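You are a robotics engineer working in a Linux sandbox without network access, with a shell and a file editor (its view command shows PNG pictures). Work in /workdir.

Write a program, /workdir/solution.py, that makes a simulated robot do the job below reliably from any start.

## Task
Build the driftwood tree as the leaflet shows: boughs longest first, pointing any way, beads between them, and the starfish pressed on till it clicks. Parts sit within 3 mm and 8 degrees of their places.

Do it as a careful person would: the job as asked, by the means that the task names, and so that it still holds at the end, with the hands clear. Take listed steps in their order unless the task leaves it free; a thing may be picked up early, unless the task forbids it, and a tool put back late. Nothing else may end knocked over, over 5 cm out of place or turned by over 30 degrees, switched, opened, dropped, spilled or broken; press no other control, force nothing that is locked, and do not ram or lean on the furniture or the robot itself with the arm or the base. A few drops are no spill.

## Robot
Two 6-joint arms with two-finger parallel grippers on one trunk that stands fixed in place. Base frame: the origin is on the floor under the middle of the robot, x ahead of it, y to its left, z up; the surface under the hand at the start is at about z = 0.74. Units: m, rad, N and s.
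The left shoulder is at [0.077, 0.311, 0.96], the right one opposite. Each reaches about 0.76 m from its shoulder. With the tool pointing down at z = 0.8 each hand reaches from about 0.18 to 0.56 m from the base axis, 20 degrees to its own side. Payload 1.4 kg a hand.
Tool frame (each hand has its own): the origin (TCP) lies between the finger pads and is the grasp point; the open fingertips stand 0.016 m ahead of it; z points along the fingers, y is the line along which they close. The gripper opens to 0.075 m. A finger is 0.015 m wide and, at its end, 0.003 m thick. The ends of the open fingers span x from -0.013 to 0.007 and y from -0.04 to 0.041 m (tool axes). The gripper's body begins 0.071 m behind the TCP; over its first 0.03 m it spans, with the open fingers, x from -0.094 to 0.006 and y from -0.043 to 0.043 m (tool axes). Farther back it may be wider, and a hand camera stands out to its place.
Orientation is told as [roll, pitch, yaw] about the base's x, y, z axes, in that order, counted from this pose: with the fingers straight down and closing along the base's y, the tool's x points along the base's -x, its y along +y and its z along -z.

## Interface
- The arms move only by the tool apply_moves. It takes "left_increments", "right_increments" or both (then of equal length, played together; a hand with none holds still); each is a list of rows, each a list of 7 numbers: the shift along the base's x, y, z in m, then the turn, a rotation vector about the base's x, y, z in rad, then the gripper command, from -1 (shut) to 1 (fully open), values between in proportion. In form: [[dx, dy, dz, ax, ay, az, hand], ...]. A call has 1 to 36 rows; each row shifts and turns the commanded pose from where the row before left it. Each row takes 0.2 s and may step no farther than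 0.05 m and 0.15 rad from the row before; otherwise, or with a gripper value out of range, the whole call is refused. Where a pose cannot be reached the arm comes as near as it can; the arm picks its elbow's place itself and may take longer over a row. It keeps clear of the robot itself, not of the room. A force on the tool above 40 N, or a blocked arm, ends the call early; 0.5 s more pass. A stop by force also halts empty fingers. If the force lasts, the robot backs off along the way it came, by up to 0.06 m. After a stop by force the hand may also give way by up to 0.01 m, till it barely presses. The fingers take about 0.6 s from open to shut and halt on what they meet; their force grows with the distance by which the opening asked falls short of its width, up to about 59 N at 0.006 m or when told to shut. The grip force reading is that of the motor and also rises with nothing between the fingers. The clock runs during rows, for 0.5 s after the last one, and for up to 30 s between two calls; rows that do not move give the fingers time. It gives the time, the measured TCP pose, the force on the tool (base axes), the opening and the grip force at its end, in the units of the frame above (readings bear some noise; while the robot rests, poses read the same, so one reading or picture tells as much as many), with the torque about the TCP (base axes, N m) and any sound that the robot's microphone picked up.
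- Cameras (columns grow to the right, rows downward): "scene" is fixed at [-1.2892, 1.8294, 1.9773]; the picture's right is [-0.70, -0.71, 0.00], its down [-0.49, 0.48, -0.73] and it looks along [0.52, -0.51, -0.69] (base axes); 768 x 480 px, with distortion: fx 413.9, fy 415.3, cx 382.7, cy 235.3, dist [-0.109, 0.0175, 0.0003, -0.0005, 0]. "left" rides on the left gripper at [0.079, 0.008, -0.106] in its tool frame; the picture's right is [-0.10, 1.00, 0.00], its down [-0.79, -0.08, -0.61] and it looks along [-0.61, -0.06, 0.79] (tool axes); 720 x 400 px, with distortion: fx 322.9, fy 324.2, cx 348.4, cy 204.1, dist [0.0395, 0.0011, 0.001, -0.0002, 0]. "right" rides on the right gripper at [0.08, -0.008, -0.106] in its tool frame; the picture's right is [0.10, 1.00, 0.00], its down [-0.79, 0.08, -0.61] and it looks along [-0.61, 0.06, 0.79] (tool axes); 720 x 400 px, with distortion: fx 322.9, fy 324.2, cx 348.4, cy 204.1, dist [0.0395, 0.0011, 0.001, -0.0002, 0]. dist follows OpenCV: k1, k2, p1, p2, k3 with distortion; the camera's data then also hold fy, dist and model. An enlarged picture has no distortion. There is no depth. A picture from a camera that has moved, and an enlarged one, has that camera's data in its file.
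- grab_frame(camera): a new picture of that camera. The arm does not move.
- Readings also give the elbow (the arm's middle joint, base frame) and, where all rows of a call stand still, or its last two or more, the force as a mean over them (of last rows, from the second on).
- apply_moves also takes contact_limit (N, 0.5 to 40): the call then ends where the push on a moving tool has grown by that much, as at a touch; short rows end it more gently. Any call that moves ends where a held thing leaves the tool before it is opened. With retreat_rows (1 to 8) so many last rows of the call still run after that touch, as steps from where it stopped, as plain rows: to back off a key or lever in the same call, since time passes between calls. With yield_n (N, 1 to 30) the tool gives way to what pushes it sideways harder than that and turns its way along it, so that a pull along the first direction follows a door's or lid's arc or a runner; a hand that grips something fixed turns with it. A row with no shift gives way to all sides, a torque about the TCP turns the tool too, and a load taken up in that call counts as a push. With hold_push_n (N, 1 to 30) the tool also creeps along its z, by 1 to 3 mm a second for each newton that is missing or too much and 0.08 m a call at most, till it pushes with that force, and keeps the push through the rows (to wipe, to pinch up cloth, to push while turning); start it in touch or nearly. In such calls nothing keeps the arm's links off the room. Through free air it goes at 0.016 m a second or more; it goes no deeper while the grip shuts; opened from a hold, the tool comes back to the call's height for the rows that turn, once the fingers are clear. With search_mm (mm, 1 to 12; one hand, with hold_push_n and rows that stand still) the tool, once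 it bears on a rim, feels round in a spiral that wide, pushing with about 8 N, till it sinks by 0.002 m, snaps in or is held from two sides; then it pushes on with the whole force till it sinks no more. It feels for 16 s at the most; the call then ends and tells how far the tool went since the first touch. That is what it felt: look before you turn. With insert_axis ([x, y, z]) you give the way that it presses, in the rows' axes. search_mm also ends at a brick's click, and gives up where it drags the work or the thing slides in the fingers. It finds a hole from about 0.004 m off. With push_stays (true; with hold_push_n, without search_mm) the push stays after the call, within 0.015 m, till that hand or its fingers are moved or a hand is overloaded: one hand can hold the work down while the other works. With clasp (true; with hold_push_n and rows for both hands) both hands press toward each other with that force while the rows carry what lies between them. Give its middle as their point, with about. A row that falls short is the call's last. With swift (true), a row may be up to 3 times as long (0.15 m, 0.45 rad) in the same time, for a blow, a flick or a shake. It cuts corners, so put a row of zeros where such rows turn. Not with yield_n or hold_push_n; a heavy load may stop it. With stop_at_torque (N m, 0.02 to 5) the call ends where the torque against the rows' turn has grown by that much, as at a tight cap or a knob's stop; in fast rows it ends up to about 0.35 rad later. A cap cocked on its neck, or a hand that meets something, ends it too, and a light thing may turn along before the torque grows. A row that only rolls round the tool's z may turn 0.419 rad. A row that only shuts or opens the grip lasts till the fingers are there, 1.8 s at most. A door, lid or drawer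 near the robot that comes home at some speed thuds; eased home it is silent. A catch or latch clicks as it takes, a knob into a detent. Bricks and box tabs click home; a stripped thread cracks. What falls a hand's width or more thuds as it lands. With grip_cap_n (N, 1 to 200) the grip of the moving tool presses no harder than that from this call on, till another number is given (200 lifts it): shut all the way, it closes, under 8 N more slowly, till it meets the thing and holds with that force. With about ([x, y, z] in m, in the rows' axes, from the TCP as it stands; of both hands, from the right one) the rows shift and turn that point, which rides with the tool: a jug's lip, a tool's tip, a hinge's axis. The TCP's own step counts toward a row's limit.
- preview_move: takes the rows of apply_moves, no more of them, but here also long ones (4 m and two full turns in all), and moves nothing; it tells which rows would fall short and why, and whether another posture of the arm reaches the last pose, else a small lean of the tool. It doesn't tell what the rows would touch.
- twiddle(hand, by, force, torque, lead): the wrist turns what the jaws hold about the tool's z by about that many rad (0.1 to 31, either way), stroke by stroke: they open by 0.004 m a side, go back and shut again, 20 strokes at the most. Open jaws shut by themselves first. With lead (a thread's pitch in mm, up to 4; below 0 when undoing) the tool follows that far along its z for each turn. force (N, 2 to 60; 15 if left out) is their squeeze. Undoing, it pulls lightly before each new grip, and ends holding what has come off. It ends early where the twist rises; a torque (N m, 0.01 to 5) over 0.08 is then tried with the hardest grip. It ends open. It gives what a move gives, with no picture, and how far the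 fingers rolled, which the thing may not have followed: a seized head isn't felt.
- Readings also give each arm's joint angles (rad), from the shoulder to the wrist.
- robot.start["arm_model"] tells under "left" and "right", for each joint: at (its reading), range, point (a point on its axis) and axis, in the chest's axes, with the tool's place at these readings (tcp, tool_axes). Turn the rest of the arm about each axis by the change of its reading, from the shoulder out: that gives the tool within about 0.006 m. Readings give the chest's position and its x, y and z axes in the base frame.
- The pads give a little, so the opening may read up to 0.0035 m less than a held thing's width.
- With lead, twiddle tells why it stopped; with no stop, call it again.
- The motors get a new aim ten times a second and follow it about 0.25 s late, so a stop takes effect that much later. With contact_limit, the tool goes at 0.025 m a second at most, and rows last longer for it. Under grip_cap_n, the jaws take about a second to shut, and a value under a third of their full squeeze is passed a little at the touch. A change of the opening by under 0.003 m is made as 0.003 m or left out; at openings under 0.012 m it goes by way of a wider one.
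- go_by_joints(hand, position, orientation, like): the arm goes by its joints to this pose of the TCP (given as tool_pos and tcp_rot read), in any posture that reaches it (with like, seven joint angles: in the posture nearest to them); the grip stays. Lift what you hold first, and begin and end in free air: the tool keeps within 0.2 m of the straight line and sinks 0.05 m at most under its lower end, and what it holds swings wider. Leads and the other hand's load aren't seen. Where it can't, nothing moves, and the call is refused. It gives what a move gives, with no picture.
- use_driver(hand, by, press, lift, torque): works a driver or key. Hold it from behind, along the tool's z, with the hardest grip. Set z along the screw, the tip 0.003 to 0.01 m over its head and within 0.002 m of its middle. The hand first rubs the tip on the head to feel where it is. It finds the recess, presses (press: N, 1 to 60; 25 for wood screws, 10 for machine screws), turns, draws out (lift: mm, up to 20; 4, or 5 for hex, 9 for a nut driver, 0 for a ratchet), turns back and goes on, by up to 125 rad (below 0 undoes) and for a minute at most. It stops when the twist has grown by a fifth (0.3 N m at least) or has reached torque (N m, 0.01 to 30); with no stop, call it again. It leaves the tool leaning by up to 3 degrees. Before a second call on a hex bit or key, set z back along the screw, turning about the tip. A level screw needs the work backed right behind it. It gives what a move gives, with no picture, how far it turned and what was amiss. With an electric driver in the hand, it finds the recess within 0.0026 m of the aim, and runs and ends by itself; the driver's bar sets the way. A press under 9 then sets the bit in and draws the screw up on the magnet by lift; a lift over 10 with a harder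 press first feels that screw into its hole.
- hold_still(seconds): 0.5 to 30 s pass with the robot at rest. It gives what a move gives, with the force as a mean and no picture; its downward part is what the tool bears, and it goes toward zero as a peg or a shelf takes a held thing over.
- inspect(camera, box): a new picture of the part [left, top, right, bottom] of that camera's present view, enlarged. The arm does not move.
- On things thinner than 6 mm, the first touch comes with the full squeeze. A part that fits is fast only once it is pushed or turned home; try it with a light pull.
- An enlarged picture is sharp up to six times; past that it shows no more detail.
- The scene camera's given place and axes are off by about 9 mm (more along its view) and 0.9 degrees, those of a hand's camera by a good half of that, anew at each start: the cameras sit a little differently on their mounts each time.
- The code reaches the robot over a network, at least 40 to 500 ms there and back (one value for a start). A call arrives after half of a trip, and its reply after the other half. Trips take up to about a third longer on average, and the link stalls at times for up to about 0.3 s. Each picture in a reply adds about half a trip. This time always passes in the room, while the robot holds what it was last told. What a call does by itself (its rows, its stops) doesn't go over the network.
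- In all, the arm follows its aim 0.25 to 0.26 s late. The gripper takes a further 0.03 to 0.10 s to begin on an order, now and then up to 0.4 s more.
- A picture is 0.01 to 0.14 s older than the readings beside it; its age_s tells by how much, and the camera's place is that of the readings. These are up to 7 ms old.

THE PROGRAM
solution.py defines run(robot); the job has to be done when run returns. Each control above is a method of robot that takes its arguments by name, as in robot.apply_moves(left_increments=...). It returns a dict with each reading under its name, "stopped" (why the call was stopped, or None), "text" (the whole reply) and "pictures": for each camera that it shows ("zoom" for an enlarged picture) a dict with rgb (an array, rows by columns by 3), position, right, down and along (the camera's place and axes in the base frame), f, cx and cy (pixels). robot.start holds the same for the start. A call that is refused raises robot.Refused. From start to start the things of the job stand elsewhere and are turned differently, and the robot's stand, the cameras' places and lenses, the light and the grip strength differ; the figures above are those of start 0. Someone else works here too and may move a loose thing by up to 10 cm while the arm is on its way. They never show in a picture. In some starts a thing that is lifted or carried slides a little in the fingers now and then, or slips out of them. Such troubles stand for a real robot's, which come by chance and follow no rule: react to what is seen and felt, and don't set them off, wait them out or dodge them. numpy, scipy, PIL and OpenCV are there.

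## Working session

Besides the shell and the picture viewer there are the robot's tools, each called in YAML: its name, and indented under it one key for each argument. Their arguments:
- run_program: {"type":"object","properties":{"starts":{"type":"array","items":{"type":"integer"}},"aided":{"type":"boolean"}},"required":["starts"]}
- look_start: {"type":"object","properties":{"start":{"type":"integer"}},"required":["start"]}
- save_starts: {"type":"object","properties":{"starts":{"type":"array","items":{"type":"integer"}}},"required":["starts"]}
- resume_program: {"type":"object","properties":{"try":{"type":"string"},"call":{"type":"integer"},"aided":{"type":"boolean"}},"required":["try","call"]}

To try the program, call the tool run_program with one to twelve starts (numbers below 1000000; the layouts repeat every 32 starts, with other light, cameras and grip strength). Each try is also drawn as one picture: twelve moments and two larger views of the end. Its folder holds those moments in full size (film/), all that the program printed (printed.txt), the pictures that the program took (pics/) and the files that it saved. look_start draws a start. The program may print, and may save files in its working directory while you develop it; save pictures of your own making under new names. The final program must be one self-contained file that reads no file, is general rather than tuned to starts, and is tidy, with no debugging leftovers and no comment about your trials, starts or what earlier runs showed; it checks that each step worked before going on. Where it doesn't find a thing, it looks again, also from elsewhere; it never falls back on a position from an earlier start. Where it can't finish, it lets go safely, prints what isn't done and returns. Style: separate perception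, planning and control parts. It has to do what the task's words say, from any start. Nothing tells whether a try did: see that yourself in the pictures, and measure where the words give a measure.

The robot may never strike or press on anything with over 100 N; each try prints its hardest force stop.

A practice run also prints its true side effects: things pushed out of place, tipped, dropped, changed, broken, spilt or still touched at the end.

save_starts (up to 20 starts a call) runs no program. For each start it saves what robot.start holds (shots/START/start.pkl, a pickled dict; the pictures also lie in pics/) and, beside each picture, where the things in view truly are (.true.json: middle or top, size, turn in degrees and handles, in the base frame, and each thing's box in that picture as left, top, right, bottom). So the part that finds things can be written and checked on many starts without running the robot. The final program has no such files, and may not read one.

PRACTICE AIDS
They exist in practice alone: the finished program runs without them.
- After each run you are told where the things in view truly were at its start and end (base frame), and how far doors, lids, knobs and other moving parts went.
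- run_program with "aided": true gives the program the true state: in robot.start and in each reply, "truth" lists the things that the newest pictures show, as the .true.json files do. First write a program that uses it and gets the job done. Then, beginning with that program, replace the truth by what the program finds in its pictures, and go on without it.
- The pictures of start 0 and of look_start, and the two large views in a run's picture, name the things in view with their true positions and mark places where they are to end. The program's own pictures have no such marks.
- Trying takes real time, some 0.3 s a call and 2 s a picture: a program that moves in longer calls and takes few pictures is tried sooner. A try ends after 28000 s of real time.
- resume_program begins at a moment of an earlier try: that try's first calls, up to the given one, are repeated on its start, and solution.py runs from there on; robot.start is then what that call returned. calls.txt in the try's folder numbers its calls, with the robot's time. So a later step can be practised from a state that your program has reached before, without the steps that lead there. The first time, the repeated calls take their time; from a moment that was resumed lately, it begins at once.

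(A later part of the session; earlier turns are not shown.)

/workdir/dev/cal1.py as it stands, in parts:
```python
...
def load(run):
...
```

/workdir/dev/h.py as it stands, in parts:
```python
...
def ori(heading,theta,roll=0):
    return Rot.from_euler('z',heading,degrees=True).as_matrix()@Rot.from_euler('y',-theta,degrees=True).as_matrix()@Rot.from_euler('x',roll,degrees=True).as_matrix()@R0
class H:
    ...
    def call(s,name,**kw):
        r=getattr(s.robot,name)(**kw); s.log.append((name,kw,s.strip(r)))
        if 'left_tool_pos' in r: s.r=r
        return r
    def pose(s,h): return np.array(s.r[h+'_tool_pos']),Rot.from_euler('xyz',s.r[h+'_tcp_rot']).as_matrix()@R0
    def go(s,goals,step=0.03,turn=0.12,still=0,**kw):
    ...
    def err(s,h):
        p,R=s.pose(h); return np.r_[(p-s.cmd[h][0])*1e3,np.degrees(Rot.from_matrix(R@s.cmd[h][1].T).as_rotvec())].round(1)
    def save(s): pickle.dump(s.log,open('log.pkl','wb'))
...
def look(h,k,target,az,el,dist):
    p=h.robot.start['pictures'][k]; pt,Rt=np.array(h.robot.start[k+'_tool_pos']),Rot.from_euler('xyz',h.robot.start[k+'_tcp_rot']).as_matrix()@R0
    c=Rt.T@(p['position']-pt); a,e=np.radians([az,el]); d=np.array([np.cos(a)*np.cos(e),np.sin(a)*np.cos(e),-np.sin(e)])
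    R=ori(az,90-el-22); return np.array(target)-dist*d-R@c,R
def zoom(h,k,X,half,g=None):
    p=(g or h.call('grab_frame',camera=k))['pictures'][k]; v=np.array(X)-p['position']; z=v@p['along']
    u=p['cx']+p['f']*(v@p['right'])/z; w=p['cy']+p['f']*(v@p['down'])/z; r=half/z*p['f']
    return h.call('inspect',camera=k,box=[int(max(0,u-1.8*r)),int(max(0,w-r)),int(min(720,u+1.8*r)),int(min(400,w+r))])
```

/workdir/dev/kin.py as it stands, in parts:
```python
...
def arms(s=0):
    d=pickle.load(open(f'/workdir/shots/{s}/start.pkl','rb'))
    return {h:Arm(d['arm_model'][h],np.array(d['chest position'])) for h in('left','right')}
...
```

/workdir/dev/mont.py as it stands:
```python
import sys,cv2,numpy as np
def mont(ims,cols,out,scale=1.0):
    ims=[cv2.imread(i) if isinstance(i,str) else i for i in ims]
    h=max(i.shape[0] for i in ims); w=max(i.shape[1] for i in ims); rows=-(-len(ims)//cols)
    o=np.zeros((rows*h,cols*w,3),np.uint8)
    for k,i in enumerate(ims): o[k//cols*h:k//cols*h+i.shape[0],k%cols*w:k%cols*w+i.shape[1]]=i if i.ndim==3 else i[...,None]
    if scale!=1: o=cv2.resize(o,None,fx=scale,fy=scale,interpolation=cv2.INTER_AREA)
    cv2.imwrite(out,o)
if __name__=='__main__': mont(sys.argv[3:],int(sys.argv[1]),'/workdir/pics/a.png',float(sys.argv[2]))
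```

View /workdir/pics/a.png

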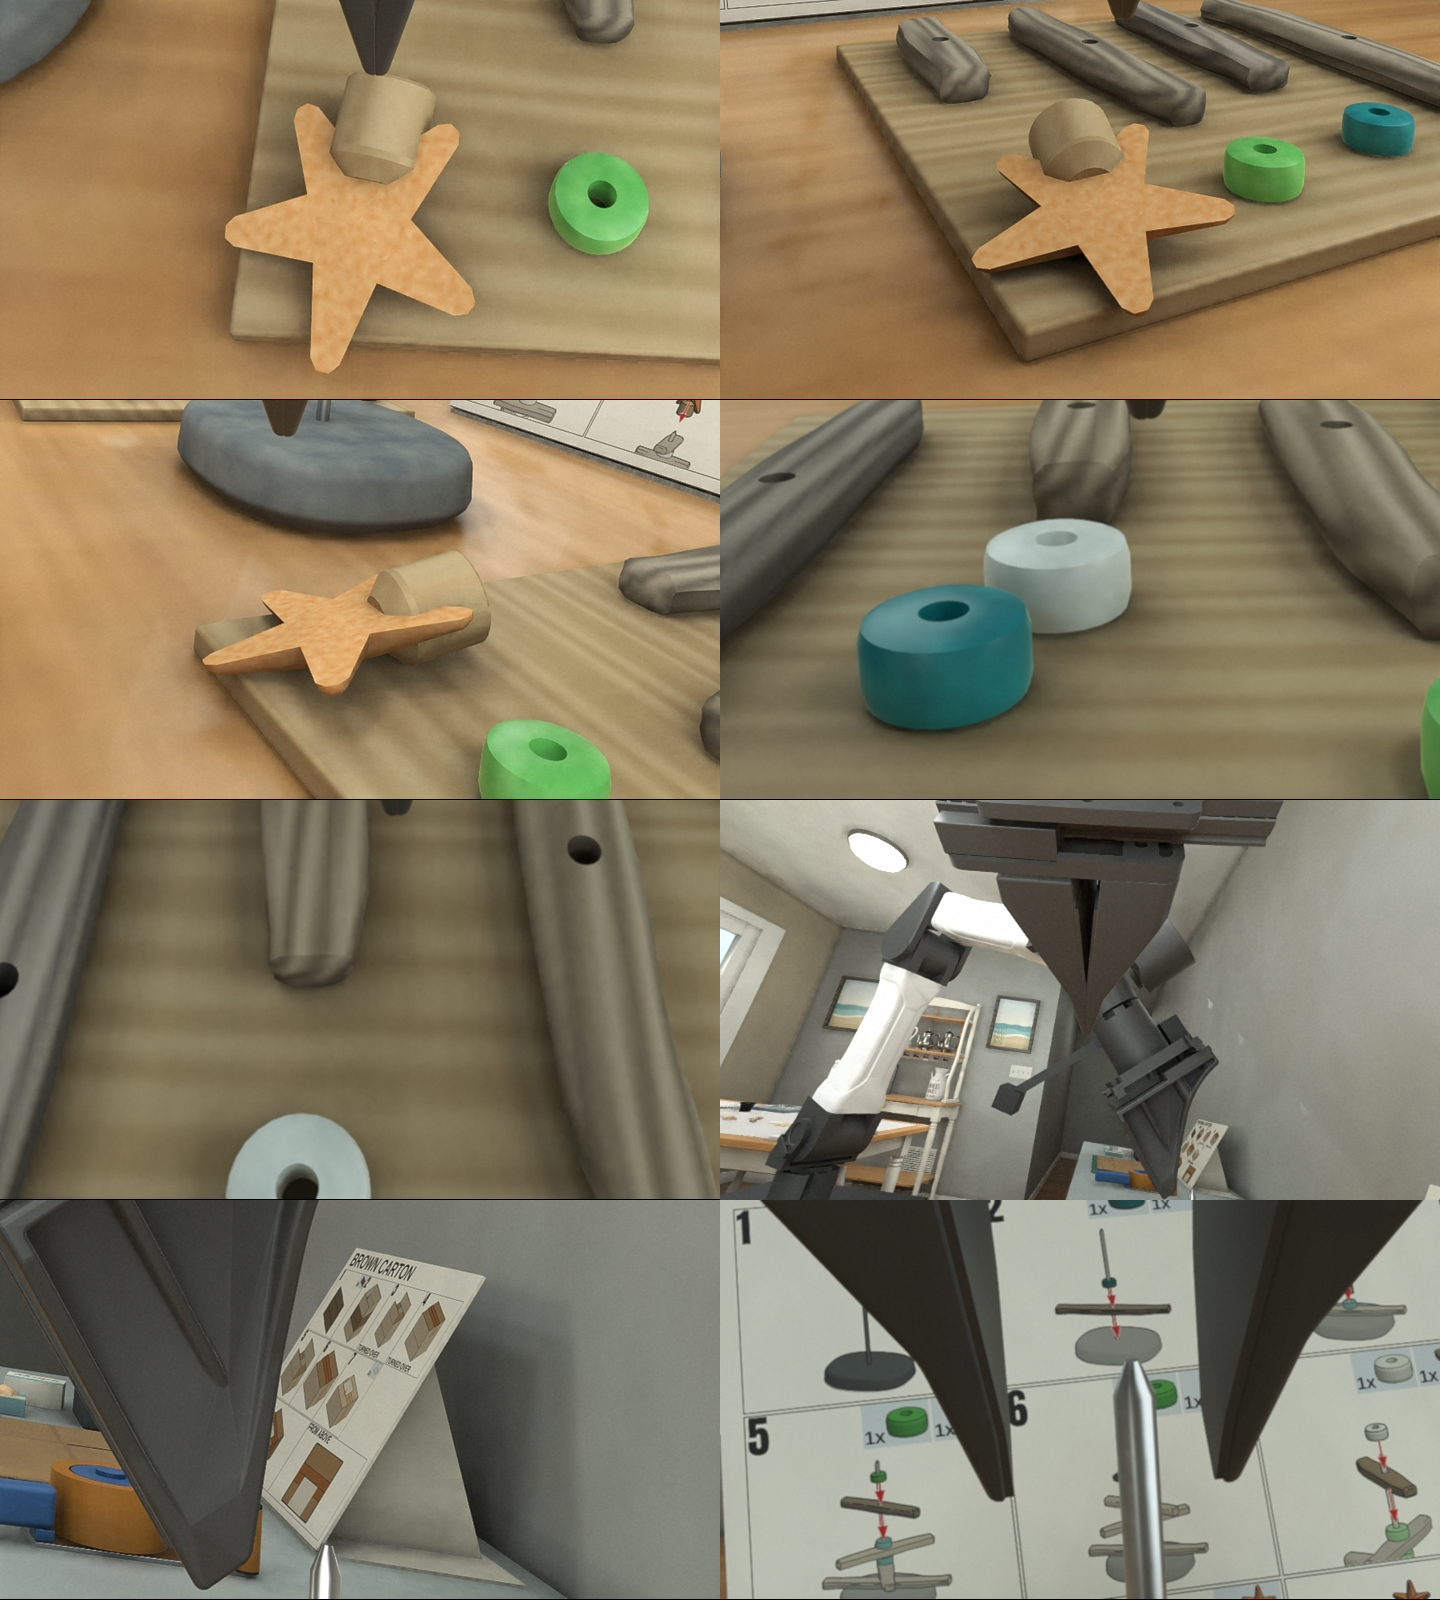

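```bash
cd /workdir
cat > dev/e3.py <<'EOF'
def run(robot):
    h=H(robot); T=robot.start['truth']; f=open('out.txt','w')
    h.go({'left':([0.26,0.35,1.02],ori(0,15),-1),'right':([0.26,-0.2,1.02],ori(0,15),-1)})
    tip=np.array([0.508,0.145,0.985]); R=ori(-20,40)
    p=tip+[-0.04,0.04,0.03]; h.go({'left':(p,R)})
    def rep(s): print(s,h.r['clock'],((h.pose('left')[0]-p)*1e3).round(1),h.err('left')[3:],h.r['left_contact_force'],file=f)
    rep('arrive'); h.go({'left':(p,R)},still=3); rep('still'); h.call('hold_still',seconds=2); rep('hold')
    for ax in range(3):
        for d in (1,2,3,4,3,2,1,0):
            q=p.copy(); q[ax]+=d*1e-3; h.go({'left':(q,R)},still=1); rep('ax%d %d'%(ax,d))
    h.go({'right':look(h,'right',tip,70,25,0.27)})
    p=tip+[0,0.03,0.002]; h.go({'left':(p,ori(0,40))}); zoom(h,'right',tip,0.04)
    for d in (0.02,0.03,0.04):
        h.go({'left':(p+[0,-d,0],ori(0,40))},step=0.003); rep('push'); zoom(h,'right',tip,0.04); print([t for t in h.call('grab_frame',camera='right')['truth'] if 'stand' in t['name']],file=f)
    h.go({'left':(p,ori(0,40))},step=0.003); rep('back')
    h.save(); f.close()
EOF
cat dev/h.py dev/e3.py > solution.py
```

```text
(no output)
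```

run_program:
  starts: [0]
  aided: true

```text
start 0: the program ran to its end; ended at 49 s after 45 calls; force stops 0; side effects: none; picture: runs/008_start0/film.png
truly, at the start (base frame, m): driftwood bough middle [0.532, -0.185, 0.755], turned 5.0 degrees; teal glass bead middle [0.513, 0.291, 0.754], turned -92.0 degrees; driftwood bough middle [0.524, 0.464, 0.755], turned -4.0 degrees; teal glass bead middle [0.454, -0.132, 0.754], turned -87.0 degrees; driftwood bough middle [0.547, 0.348, 0.755], turned -1.0 degrees; teal glass bead middle [0.432, 0.41, 0.754], turned -92.0 degrees; driftwood bough middle [0.562, -0.068, 0.755], turned 5.0 degrees; green glass bead middle [0.441, -0.075, 0.754], turned -87.0 degrees; driftwood bough middle [0.574, -0.125, 0.755], turned 1.0 degrees; green glass bead middle [0.426, 0.352, 0.754], turned -92.0 degrees; driftwood bough middle [0.577, 0.404, 0.755], turned -1.0 degrees; white glass bead middle [0.487, 0.408, 0.754], turned -92.0 degrees; driftwood bough middle [0.585, -0.009, 0.755], turned 5.0 degrees; white glass bead middle [0.459, 0.289, 0.754], turned -12.0 degrees; driftwood bough middle [0.59, 0.288, 0.755], turned -4.0 degrees; starfish topper middle [0.43, -0.014, 0.756], turned -100.0 degrees
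truly, at the end (base frame, m): driftwood bough middle [0.532, -0.185, 0.755], turned 5.0 degrees; teal glass bead middle [0.513, 0.291, 0.754], turned -92.0 degrees; driftwood bough middle [0.524, 0.464, 0.755], turned -4.0 degrees; driftwood bough middle [0.547, 0.348, 0.755], turned -1.0 degrees; teal glass bead middle [0.432, 0.41, 0.754], turned -92.0 degrees; driftwood bough middle [0.562, -0.068, 0.755], turned 5.0 degrees; green glass bead middle [0.441, -0.075, 0.754], turned -87.0 degrees; driftwood bough middle [0.574, -0.125, 0.755], turned 1.0 degrees; green glass bead middle [0.426, 0.352, 0.754], turned -92.0 degrees; driftwood bough middle [0.577, 0.404, 0.755], turned -1.0 degrees; white glass bead middle [0.487, 0.408, 0.754], turned -92.0 degrees; driftwood bough middle [0.585, -0.009, 0.755], turned 5.0 degrees; driftwood bough middle [0.59, 0.288, 0.755], turned -4.0 degrees; starfish topper middle [0.43, -0.014, 0.756], turned -100.0 degrees; stone tree stand middle [0.508, 0.145, 0.862], turned -90.0 degrees; left driftwood board middle [0.521, 0.377, 0.744], turned -92.0 degrees
```

```bash
cd /workdir; cat runs/008_start0/out.txt; python3 dev/mont.py 2 0.6 runs/008_start0/pics/*zoom.png
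```

```text
arrive 3.9 [-0.3  0.9 -0.1] [0.1 0.1 0.2] [-1.9, 0.4, -0.7]
still 5.3 [-0.4  1.   0. ] [0.1 0.1 0.2] [-0.5, 0.3, 0.3]
hold 8.0 [-0.3  0.9  0. ] [0.1 0.1 0.2] [-0.3, 0.7, 0.2]
ax0 1 9.0 [ 0.4  0.7 -1.1] [0.1 0.1 0.2] [0.0, 0.5, -0.2]
ax0 2 10.0 [ 1.3  0.8 -0.6] [0.1 0.1 0.2] [-0.9, -0.6, 0.0]
ax0 3 11.1 [ 2.9  0.9 -0.4] [0.1 0.1 0.2] [-1.0, -0.2, -0.1]
ax0 4 12.2 [ 3.8  0.7 -0.5] [0.2 0.1 0.2] [0.1, 0.5, -0.4]
ax0 3 13.2 [ 3.7  0.5 -0.4] [0.2 0.1 0.2] [-0.6, 0.5, 0.6]
ax0 2 14.3 [ 3.5  0.8 -0.7] [0.2 0.1 0.2] [0.3, 0.3, 0.2]
ax0 1 15.3 [ 2.4  0.4 -1.8] [0.2 0.2 0.1] [0.3, 0.1, 0.1]
ax0 0 16.4 [ 0.9  0.6 -1.9] [0.2 0.2 0.1] [0.2, -0.8, -0.4]
ax1 1 17.5 [ 0.6  1.8 -2.3] [0.2 0.4 0.1] [0.7, -0.1, 0.4]
ax1 2 18.6 [ 0.5  2.  -1.7] [0.3 0.2 0.2] [0.7, -0.3, 0.4]
ax1 3 19.7 [ 0.5  2.2 -1.9] [0.2 0.2 0.1] [1.0, -0.7, -0.1]
ax1 4 20.8 [ 0.7  3.9 -1.9] [0.2 0.2 0.1] [1.0, -0.1, -0.2]
ax1 3 21.8 [ 0.6  2.8 -1.8] [0.2 0.2 0. ] [0.6, -0.7, 0.2]
ax1 2 22.9 [ 0.4  2.4 -1.8] [0.2 0.2 0. ] [-0.4, -0.4, 0.2]
ax1 1 23.9 [ 0.   1.9 -1.9] [ 0.2  0.2 -0.1] [0.2, -0.4, -0.2]
ax1 0 25.0 [-0.2  0.9 -2.1] [ 0.2  0.2 -0.1] [0.4, -0.4, 0.1]
ax2 1 26.0 [-0.2  0.9 -2.1] [ 0.2  0.2 -0.2] [0.3, 0.7, 0.0]
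ax2 2 27.1 [ 0.1  0.4 -0.9] [ 0.2  0.2 -0.2] [-0.4, -0.5, -0.8]
ax2 3 28.2 [0.1 0.6 0.1] [ 0.2  0.2 -0.2] [0.8, 0.3, 0.2]
ax2 4 29.2 [0.  0.9 0.9] [ 0.2  0.2 -0.2] [-0.7, 0.2, -0.4]
ax2 3 30.3 [0.  0.5 0.9] [ 0.2  0.2 -0.2] [-0.6, -0.4, -0.6]
ax2 2 31.3 [0.  0.5 1. ] [ 0.2  0.2 -0.2] [-0.5, 0.4, 0.0]
ax2 1 32.4 [-0.1  0.8 -0.1] [ 0.2  0.2 -0.2] [-1.6, -0.6, -0.3]
ax2 0 33.5 [-0.1  0.3 -0.2] [ 0.2  0.2 -0.2] [0.1, -0.7, 1.0]
push 40.2 [ -0.2 -19.1  -0.1] [ 0.1  0.2 -0.2] [-2.7, 1.2, -1.3]
[{'name': 'stone tree stand', 'centre': [0.508, 0.145, 0.862], 'size': [0.144, 0.118, 0.245], 'yaw': -90.0, 'tilt': 0, 'foot_top_z': [0.74, 0.985]}]
push 42.4 [ -0.7 -27.2   0.7] [0.3 0.1 0. ] [-0.9, 2.4, 0.2]
[{'name': 'stone tree stand', 'centre': [0.508, 0.145, 0.862], 'size': [0.144, 0.118, 0.245], 'yaw': -90.0, 'tilt': 0, 'foot_top_z': [0.74, 0.985]}]
push 44.6 [ -1.  -28.6   0.4] [1.9 0.4 1. ] [-1.7, 1.6, 0.1]
[{'name': 'stone tree stand', 'centre': [0.508, 0.145, 0.862], 'size': [0.144, 0.118, 0.245], 'yaw': -90.0, 'tilt': 0, 'foot_top_z': [0.74, 0.985]}]
back 48.7 [-0.3 -0.4 -2.1] [0.2 0.5 0. ] [2.3, -1.4, 1.2]
```

View /workdir/pics/a.png

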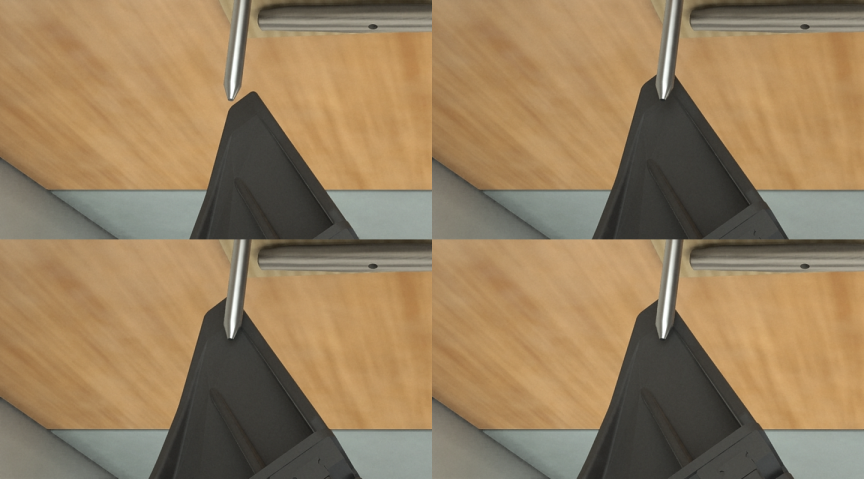

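```bash
mkdir -p /workdir/src; cd /workdir
cat > src/a_base.py <<'EOF'
"""Builds the driftwood tree with a two-armed robot.

The left hand threads every part on the rod while the right hand's camera watches from the side.
Parts that the left hand cannot take as they lie are first laid down where it can.
Sections: constants, geometry, perception, planning, control, the job. Units: m, rad, N.
"""
import itertools
from dataclasses import dataclass, field

import cv2
import numpy as np
from scipy import ndimage, optimize
from scipy.spatial.transform import Rotation

# ======================================================================================
# Constants: the kit as its leaflet lists it, and the hand
# ======================================================================================

DEG = np.pi / 180
UP = np.array([0.0, 0.0, 1.0])
SIDES = ("left", "right")

TABLE_Z = 0.740
BOARD_Z = 0.748
STONE_Z = 0.766
STONE_RADIUS = 0.074
ROD_TOP = 0.985
ROD_RADIUS = 0.003
ROD_CONE = 0.006
ROD_FLAT = 0.001
HOLE_RADIUS = 0.0037
BEAD_RADIUS = 0.012
BEAD_HEIGHT = 0.012
BOUGH_WIDTH = 0.024
BOUGH_HEIGHT = 0.014
BOUGH_LENGTHS = (0.200, 0.181, 0.162, 0.143, 0.124, 0.105, 0.086, 0.067)
BEAD_COLOURS = ("teal", "teal", "teal", "green", "green", "white", "white")

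FULL_OPENING = 0.075
FINGERTIP = np.array([0.003, 0.0, 0.016])  # the corner of a finger's end that faces the hand's camera
FINGERTIP_HALF_THICKNESS = 0.0012


# ======================================================================================
# Geometry
# ======================================================================================

def unit(vector):
    return vector / np.linalg.norm(vector, axis=-1, keepdims=True)


def turn(rotation_vector):
    return cv2.Rodrigues(np.asarray(rotation_vector, float))[0]


def turn_between(start, end):
    """The rotation vector, in the base's axes, that takes the axes `start` to the axes `end`."""
    return Rotation.from_matrix(end @ start.T).as_rotvec()


def wrap(angle, period=2 * np.pi):
    return (angle + period / 2) % period - period / 2


def level(heading):
    """The level unit vector that points this way."""
    return np.array([np.cos(heading), np.sin(heading), 0.0])


def bearing(vector):
    return np.arctan2(vector[1], vector[0])


def angle_about(axis, start, end):
    start, end = start - axis * (axis @ start), end - axis * (axis @ end)
    return np.arctan2(axis @ np.cross(start, end), start @ end)


FINGERS_DOWN = np.diag([-1.0, 1.0, -1.0])


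def tool_axes(heading, pitch, roll=0.0):
    """Tool axes with the camera looking along `heading` and the fingers raised forward from straight down."""
    return turn([0, 0, heading]) @ turn([roll, 0, 0]) @ turn([0, -pitch, 0]) @ FINGERS_DOWN


@dataclass(frozen=True)
class Pose:
    p: np.ndarray
    R: np.ndarray

    @staticmethod
    def placing(point, place, axes):
        """The pose with these axes that brings `point` of its own frame to `place`."""
        return Pose(place - axes @ point, axes)

    def __matmul__(self, other):
        if isinstance(other, Pose):
            return Pose(self @ other.p, self.R @ other.R)
        return np.asarray(other) @ self.R.T + self.p

    def inverse(self):
        return Pose(-self.R.T @ self.p, self.R.T)

    def local(self, points):
        return (np.asarray(points) - self.p) @ self.R

    def shifted(self, shift):
        return Pose(self.p + shift, self.R)

    def way_to(self, goal, step, angle):
        """Evenly spaced poses up to and including `goal`."""
        shift, spin = goal.p - self.p, turn_between(self.R, goal.R)
        count = int(max(np.linalg.norm(shift) / step, np.linalg.norm(spin) / angle)) + 1
        return [Pose(self.p + shift * k, turn(spin * k) @ self.R) for k in np.arange(1, count + 1) / count]


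def read_pose(reply, side):
    axes = Rotation.from_euler("xyz", reply[side + "_tcp_rot"]).as_matrix() @ FINGERS_DOWN
    return Pose(np.array(reply[side + "_tool_pos"], float), axes)


def picture_pose(picture):
    axes = Rotation.from_matrix(np.column_stack([picture["right"], picture["down"], picture["along"]]))
    return Pose(np.array(picture["position"], float), axes.as_matrix())


class Arm:
    """One arm's kinematics, and the errors that lie between its readings and its true pose."""

    JOINTS = [0, 1, 3, 4, 5, 6]
    ERROR_SPREAD = np.r_[np.array([1, 1, 1.5, 2.5, 2, 2]) * DEG, np.full(3, 0.6 * DEG), 0.008, 0.005, 0.005]

    def __init__(self, start, side):
        model, chest = start["arm_model"][side], np.array(start["chest position"])
        self.side = side
        self.at = np.array(model["at"])[self.JOINTS]
        self.limits = np.array(model["range"])[self.JOINTS]
        self.points = np.array(model["point"])[self.JOINTS] + chest
        self.axes = unit(np.array(model["axis"])[self.JOINTS])
        self.tool = Pose(np.array(model["tcp"]) + chest, Rotation.from_matrix(np.array(model["tool_axes"]).T).as_matrix())
        self.shoulder = self.points[0]
        self.wrist = self.points[5] + self.axes[5] * (self.axes[5] @ (self.points[4] - self.points[5]))
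        picture = start["pictures"][side]
        self.told_mount = read_pose(start, side).inverse() @ picture_pose(picture)
        self.lens = np.array([picture["f"], picture["cx"], picture["cy"]])
        self.frame_size = np.array(picture["rgb"].shape[1::-1])
        self.errors = np.zeros(len(self.ERROR_SPREAD))  # joint offsets, then the camera mount's turn and shift

    @property
    def mount(self):
        return Pose(self.told_mount.p + self.errors[9:12], turn(self.errors[6:9]) @ self.told_mount.R)

    def chain(self, joints):
        """The tool's pose and the places of the joints at these joint angles."""
        shift, axes, places = np.zeros(3), np.eye(3), []
        for point, axis, angle in zip(self.points, self.axes, joints - self.at):
            places.append(axes @ point + shift)
            axes = axes @ turn(axis * angle)
            shift = places[-1] - axes @ point
        return Pose(shift, axes) @ self.tool, np.array(places)

    def joints_at(self, pose):
        """The joint angles for this pose of the tool, limits aside; None if it is too far away."""
        motion = pose @ self.tool.inverse()
        change = np.zeros(6)
        wrist = motion @ self.wrist - self.shoulder
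        change[0] = angle_about(self.axes[0], self.wrist - self.shoulder, wrist)
        back = turn(-self.axes[0] * change[0])
        wrist, spin, hinge = back @ wrist + self.shoulder, back @ motion.R, self.axes[1]
        sense = np.sign(self.axes[4] @ np.cross(hinge, self.axes[5]))
        pitch = angle_about(hinge, self.axes[4], sense * np.cross(hinge, spin @ self.axes[5]))
        span = wrist - turn(hinge * pitch) @ (self.wrist - self.points[3]) - self.points[1]
        upper, fore = self.points[2] - self.points[1], self.points[3] - self.points[2]
        cosine = (span @ span - upper @ upper - fore @ fore) / (2 * np.linalg.norm(upper) * np.linalg.norm(fore))
        if abs(cosine) >= 1:
            return None
        change[2] = np.arccos(cosine) - angle_about(hinge, upper, fore)
        change[1] = angle_about(hinge, upper + turn(hinge * change[2]) @ fore, span)
        change[3] = pitch - change[1] - change[2]
        spin = turn(-hinge * pitch) @ spin
        change[4] = angle_about(self.axes[4], self.axes[5], spin @ self.axes[5])
        spin = turn(-self.axes[4] * change[4]) @ spin
        change[5] = angle_about(self.axes[5], self.axes[4], spin @ self.axes[4])
        return wrap(self.at + change)

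    def slack(self, pose):
        """How far the nearest joint is from its end when the tool truly has this pose."""
        joints = self.joints_at(pose)
        if joints is None:
            return -1.0
        joints = joints - self.errors[:6]
        return min(np.min(joints - self.limits[:, 0]), np.min(self.limits[:, 1] - joints), joints[2] - 0.3)

    def _offset(self, pose, joints, offsets):
        return self.chain(joints + offsets)[0] @ self.chain(joints)[0].inverse() @ pose

    def true_pose(self, reading, joints):
        return self._offset(reading, joints, self.errors[:6])

    def reading_at(self, pose):
        """What the arm reads when the tool truly has this pose."""
        joints = self.joints_at(pose)
        return pose if joints is None else self._offset(pose, joints, -self.errors[:6])

    def aimed(self, target, heading, elevation, distance, below=16 * DEG):
        """The tool pose whose camera looks down on `target`, which shows `below` its line of sight."""
        sight = self.mount.R[:, 2]
        pitch = np.pi / 2 - elevation - np.arctan2(-sight[0], sight[2]) + below
        place = target - distance * (level(heading) * np.cos(elevation) - UP * np.sin(elevation))
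        return Pose.placing(self.mount.p, place, tool_axes(heading, pitch))


class View:
    """An undistorted picture of a hand's camera, with the best estimate of where it was taken from."""

    def __init__(self, picture, arm, joints, opening):
        self.rgb = np.asarray(picture["rgb"])
        self.f, self.centre = picture["f"], np.array([picture["cx"], picture["cy"]])
        self.arm, self.joints, self.opening = arm, joints, opening
        self.reading = picture_pose(picture) @ arm.told_mount.inverse()
        self.update()

    def update(self):
        self.tool = self.arm.true_pose(self.reading, self.joints)
        self.camera = self.tool @ self.arm.mount

    def depth(self, points):
        return self.camera.local(points)[..., 2]

    def project(self, points):
        local = self.camera.local(points)
        return local[..., :2] / np.maximum(local[..., 2:], 1e-3) * self.f + self.centre

    def rays(self, pixels):
        flat = (np.asarray(pixels, float) - self.centre) / self.f
        return unit(np.concatenate([flat, np.ones_like(flat[..., :1])], -1)) @ self.camera.R.T

    def on_plane(self, pixels, point, normal=UP):
        rays = self.rays(pixels)
        return self.camera.p + rays * ((point - self.camera.p) @ normal / (rays @ normal))[..., None]

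    def shows(self, points, border=0):
        pixels = self.project(points)
        return np.all((pixels >= border) & (pixels <= np.array(self.rgb.shape[1::-1]) - 1 - border), -1)

    def sample(self, image, points, outside=0.0):
        """The values of an image of this view at a two-dimensional array of points."""
        pixels = self.project(points).astype(np.float32)
        return cv2.remap(image, pixels[..., 0], pixels[..., 1], cv2.INTER_LINEAR, borderValue=(outside,) * 4)
EOF
cat > dev/e4.py <<'EOF'

import pickle
class Rig0:
    def __init__(s,robot):
        s.robot=robot; s.r=robot.start; s.arms={k:Arm(robot.start,k) for k in SIDES}; s.cmd={k:read_pose(s.r,k) for k in SIDES}; s.g={k:1 for k in SIDES}; s.views=[]; s.truth={}
    def go(s,goals):
        d={k:np.r_[g.p-s.cmd[k].p,turn_between(s.cmd[k].R,g.R)] for k,g in goals.items()}
        n=max(int(max(np.linalg.norm(v[:3])/0.04,np.linalg.norm(v[3:])/0.13))+1 for v in d.values())
        s.r=s.robot.apply_moves(**{k+'_increments':[[*map(float,v/n),s.g[k]]]*n+[[0]*6+[s.g[k]]]*2 for k,v in d.items()})
        s.cmd.update(goals)
        if 'out of reach' in s.r['text'] or s.r['stopped']:
            print([l[:150] for l in s.r['text'].split('\n') if 'reach' in l],s.r['stopped']); s.cmd={k:read_pose(s.r,k) for k in SIDES}
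    def snap(s,k,tag,pts=None):
        a=s.arms[k]; box=[0,0,720,400]
        if pts is not None:
            l=(read_pose(s.r,k)@a.mount).local(pts); u=l[:,:2]/l[:,2:]*a.lens[0]+a.lens[1:]
            box=[int(v) for v in np.r_[np.maximum(u.min(0),0),np.minimum(u.max(0),a.frame_size)]]
        r=s.robot.inspect(camera=k,box=box); p=r['pictures']['zoom']
        s.views.append(dict(side=k,tag=tag,box=box,pic={a:b for a,b in p.items() if a!='rgb'},joints=np.array(s.r[k+'_joint angles'])[Arm.JOINTS],opening=s.r[k+'_gripper_width'],other={o:(read_pose(s.r,o).p,read_pose(s.r,o).R) for o in SIDES}))
        for t in r['truth']:
            if 'stand' in t['name'] or 'board' in t['name'] or 'leaflet' in t['name']: s.truth[t['name']]=t
        s.views[-1]['truth']=r['truth']
def cube(c,r): return c+np.array(list(itertools.product([-1,1],repeat=3)))*r
def run(robot):
    g=Rig0(robot); sg={'left':1,'right':-1}
    home={'left':np.array([0.29,0.37,1.03]),'right':np.array([0.29,-0.17,1.03])}
    g.go({k:Pose(home[k],tool_axes(0,12*DEG)) for k in SIDES})
    tips=cube(FINGERTIP,[0.004,0.052,0.012])
    for k in SIDES: g.snap(k,'tips',g.cmd[k]@tips)
    g.go({k:Pose(home[k]-[0,0,0.08],tool_axes(sg[k]*30*DEG,-3*DEG)) for k in SIDES})
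    for k in SIDES: g.snap(k,'tips',g.cmd[k]@tips)
    g.g={k:-1 for k in SIDES}
    for hd in (0,-25):
        g.go({k:Pose(home[k],tool_axes(sg[k]*hd*DEG,12*DEG)) for k in SIDES})
        for k in SIDES: g.snap(k,'over')
    T=robot.start['truth']; rod=np.array(g.truth['stone tree stand']['centre']) if 'stone tree stand' in g.truth else np.mean([t['centre'] for t in T],0)
    c={k:np.mean([t['centre'] for t in T if ('bead' in t['name'] or 'bough' in t['name']) and sg[k]*(t['centre'][1]-rod[1])>0],0) for k in SIDES}
    for hd,el,dist in [(0,68,0.33),(-28,52,0.3),(-20,30,0.28),(0,42,0.3),(20,30,0.28),(28,55,0.3)]:
        goals={}
        for k in SIDES:
            for e in range(el,10,-3):
                goals[k]=g.arms[k].aimed(c[k],sg[k]*hd*DEG,e*DEG,dist,12*DEG)
                if g.arms[k].slack(goals[k])>4*DEG: break
        g.go(goals)
        for k in SIDES: g.snap(k,'near',cube(c[k],[0.15,0.19,0.01]))
    g.go({k:Pose(home[k],tool_axes(0,30*DEG)) for k in SIDES})
    tip=np.r_[rod[:2],ROD_TOP]
    for hl,hr in((-50,50),(-15,75)):
        g.go({'left':g.arms['left'].aimed(tip,hl*DEG,22*DEG,0.24),'right':g.arms['right'].aimed(tip,hr*DEG,25*DEG,0.28)})
        for k in SIDES: g.snap(k,'rod',cube(tip-[0,0,0.02],[0.04,0.04,0.04]))
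    st=dict(robot.start); st['pictures']={k:{a:(b if a!='rgb' else np.zeros(b.shape[:2]+(0,))) for a,b in v.items()} for k,v in st['pictures'].items()}
    pickle.dump(dict(start=st,views=g.views,truth=g.truth),open('log.pkl','wb'))
EOF
cat > dev/t_ik.py <<'EOF'
import sys,pickle,time; exec(open('/workdir/src/a_base.py').read())
d=pickle.load(open('/workdir/shots/3/start.pkl','rb'))
for k in SIDES:
    a=Arm(d,k); w=0; t=time.time()
    for i in range(300):
        q=np.random.uniform(a.limits[:,0],a.limits[:,1]); q[0]=np.random.uniform(-1.2,1.2); q[1]=np.random.uniform(0,1.5); q[2]=np.random.uniform(0.2,2); q[4]=np.random.uniform(.5,2.6)
        P=a.chain(q)[0]; s=a.joints_at(P)
        if s is None: print('none',q); continue
        w=max(w,abs(s-q).max())
    print(k,w,(time.time()-t)/300,a.tool.local(a.wrist), a.mount.p)
EOF
python3 dev/t_ik.py; cat src/a_base.py dev/e4.py > solution.py
```

```text
left 0.07533207349723978 0.0003248270352681478 [-4.40595485e-02  2.23572058e-05 -1.66274177e-01] [ 0.07948964  0.00778745 -0.10587314]
none [ 1.19829252  0.02329483  0.21180783 -1.16256473  2.35984605  2.03953203]
right 0.06769977565993296 0.00031835476557413736 [-4.39856870e-02  1.83420341e-07 -1.66353661e-01] [ 0.08081124 -0.0074     -0.10553859]
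```

```bash
cd /workdir; cat > dev/t_ik.py <<'EOF'
import sys,pickle,time; exec(open('/workdir/src/a_base.py').read())
d=pickle.load(open('/workdir/shots/3/start.pkl','rb'))
for k in SIDES:
    a=Arm(d,k); w=[]
    for i in range(300):
        q=np.random.uniform(a.limits[:,0],a.limits[:,1]); q[0]=np.random.uniform(-1.2,1.2); q[1]=np.random.uniform(0,1.5); q[2]=np.random.uniform(0.35,2); q[4]=np.random.uniform(.5,2.6)
        P=a.chain(q)[0]; s=a.joints_at(P); P2=a.chain(s)[0]
        w.append([abs(s-q).max(),np.linalg.norm(P.p-P2.p),np.linalg.norm(turn_between(P.R,P2.R))])
    print(k,np.max(w,0),np.median(w,0)); print((a.points-a.shoulder)@a.axes[1], (a.wrist-a.shoulder)@a.axes[1])
EOF
python3 dev/t_ik.py
```

```text
left [1.09520136e-03 3.19700306e-05 2.09207245e-05] [7.06262402e-05 1.65853640e-05 2.09207245e-05]
[ 0.00000000e+00  1.10804519e-05 -6.05024673e-05 -8.30433866e-05
 -6.20025285e-07 -1.63566670e-04] 2.193534751835544e-05
right [1.17005459e-03 4.95729891e-05 4.41013171e-06] [5.53178147e-05 2.01551978e-05 4.41013171e-06]
[ 0.00000000e+00 -2.38208068e-05  9.90033533e-06  3.40611537e-05
 -4.89416577e-05  2.52208542e-05] -5.475605754143471e-05
```

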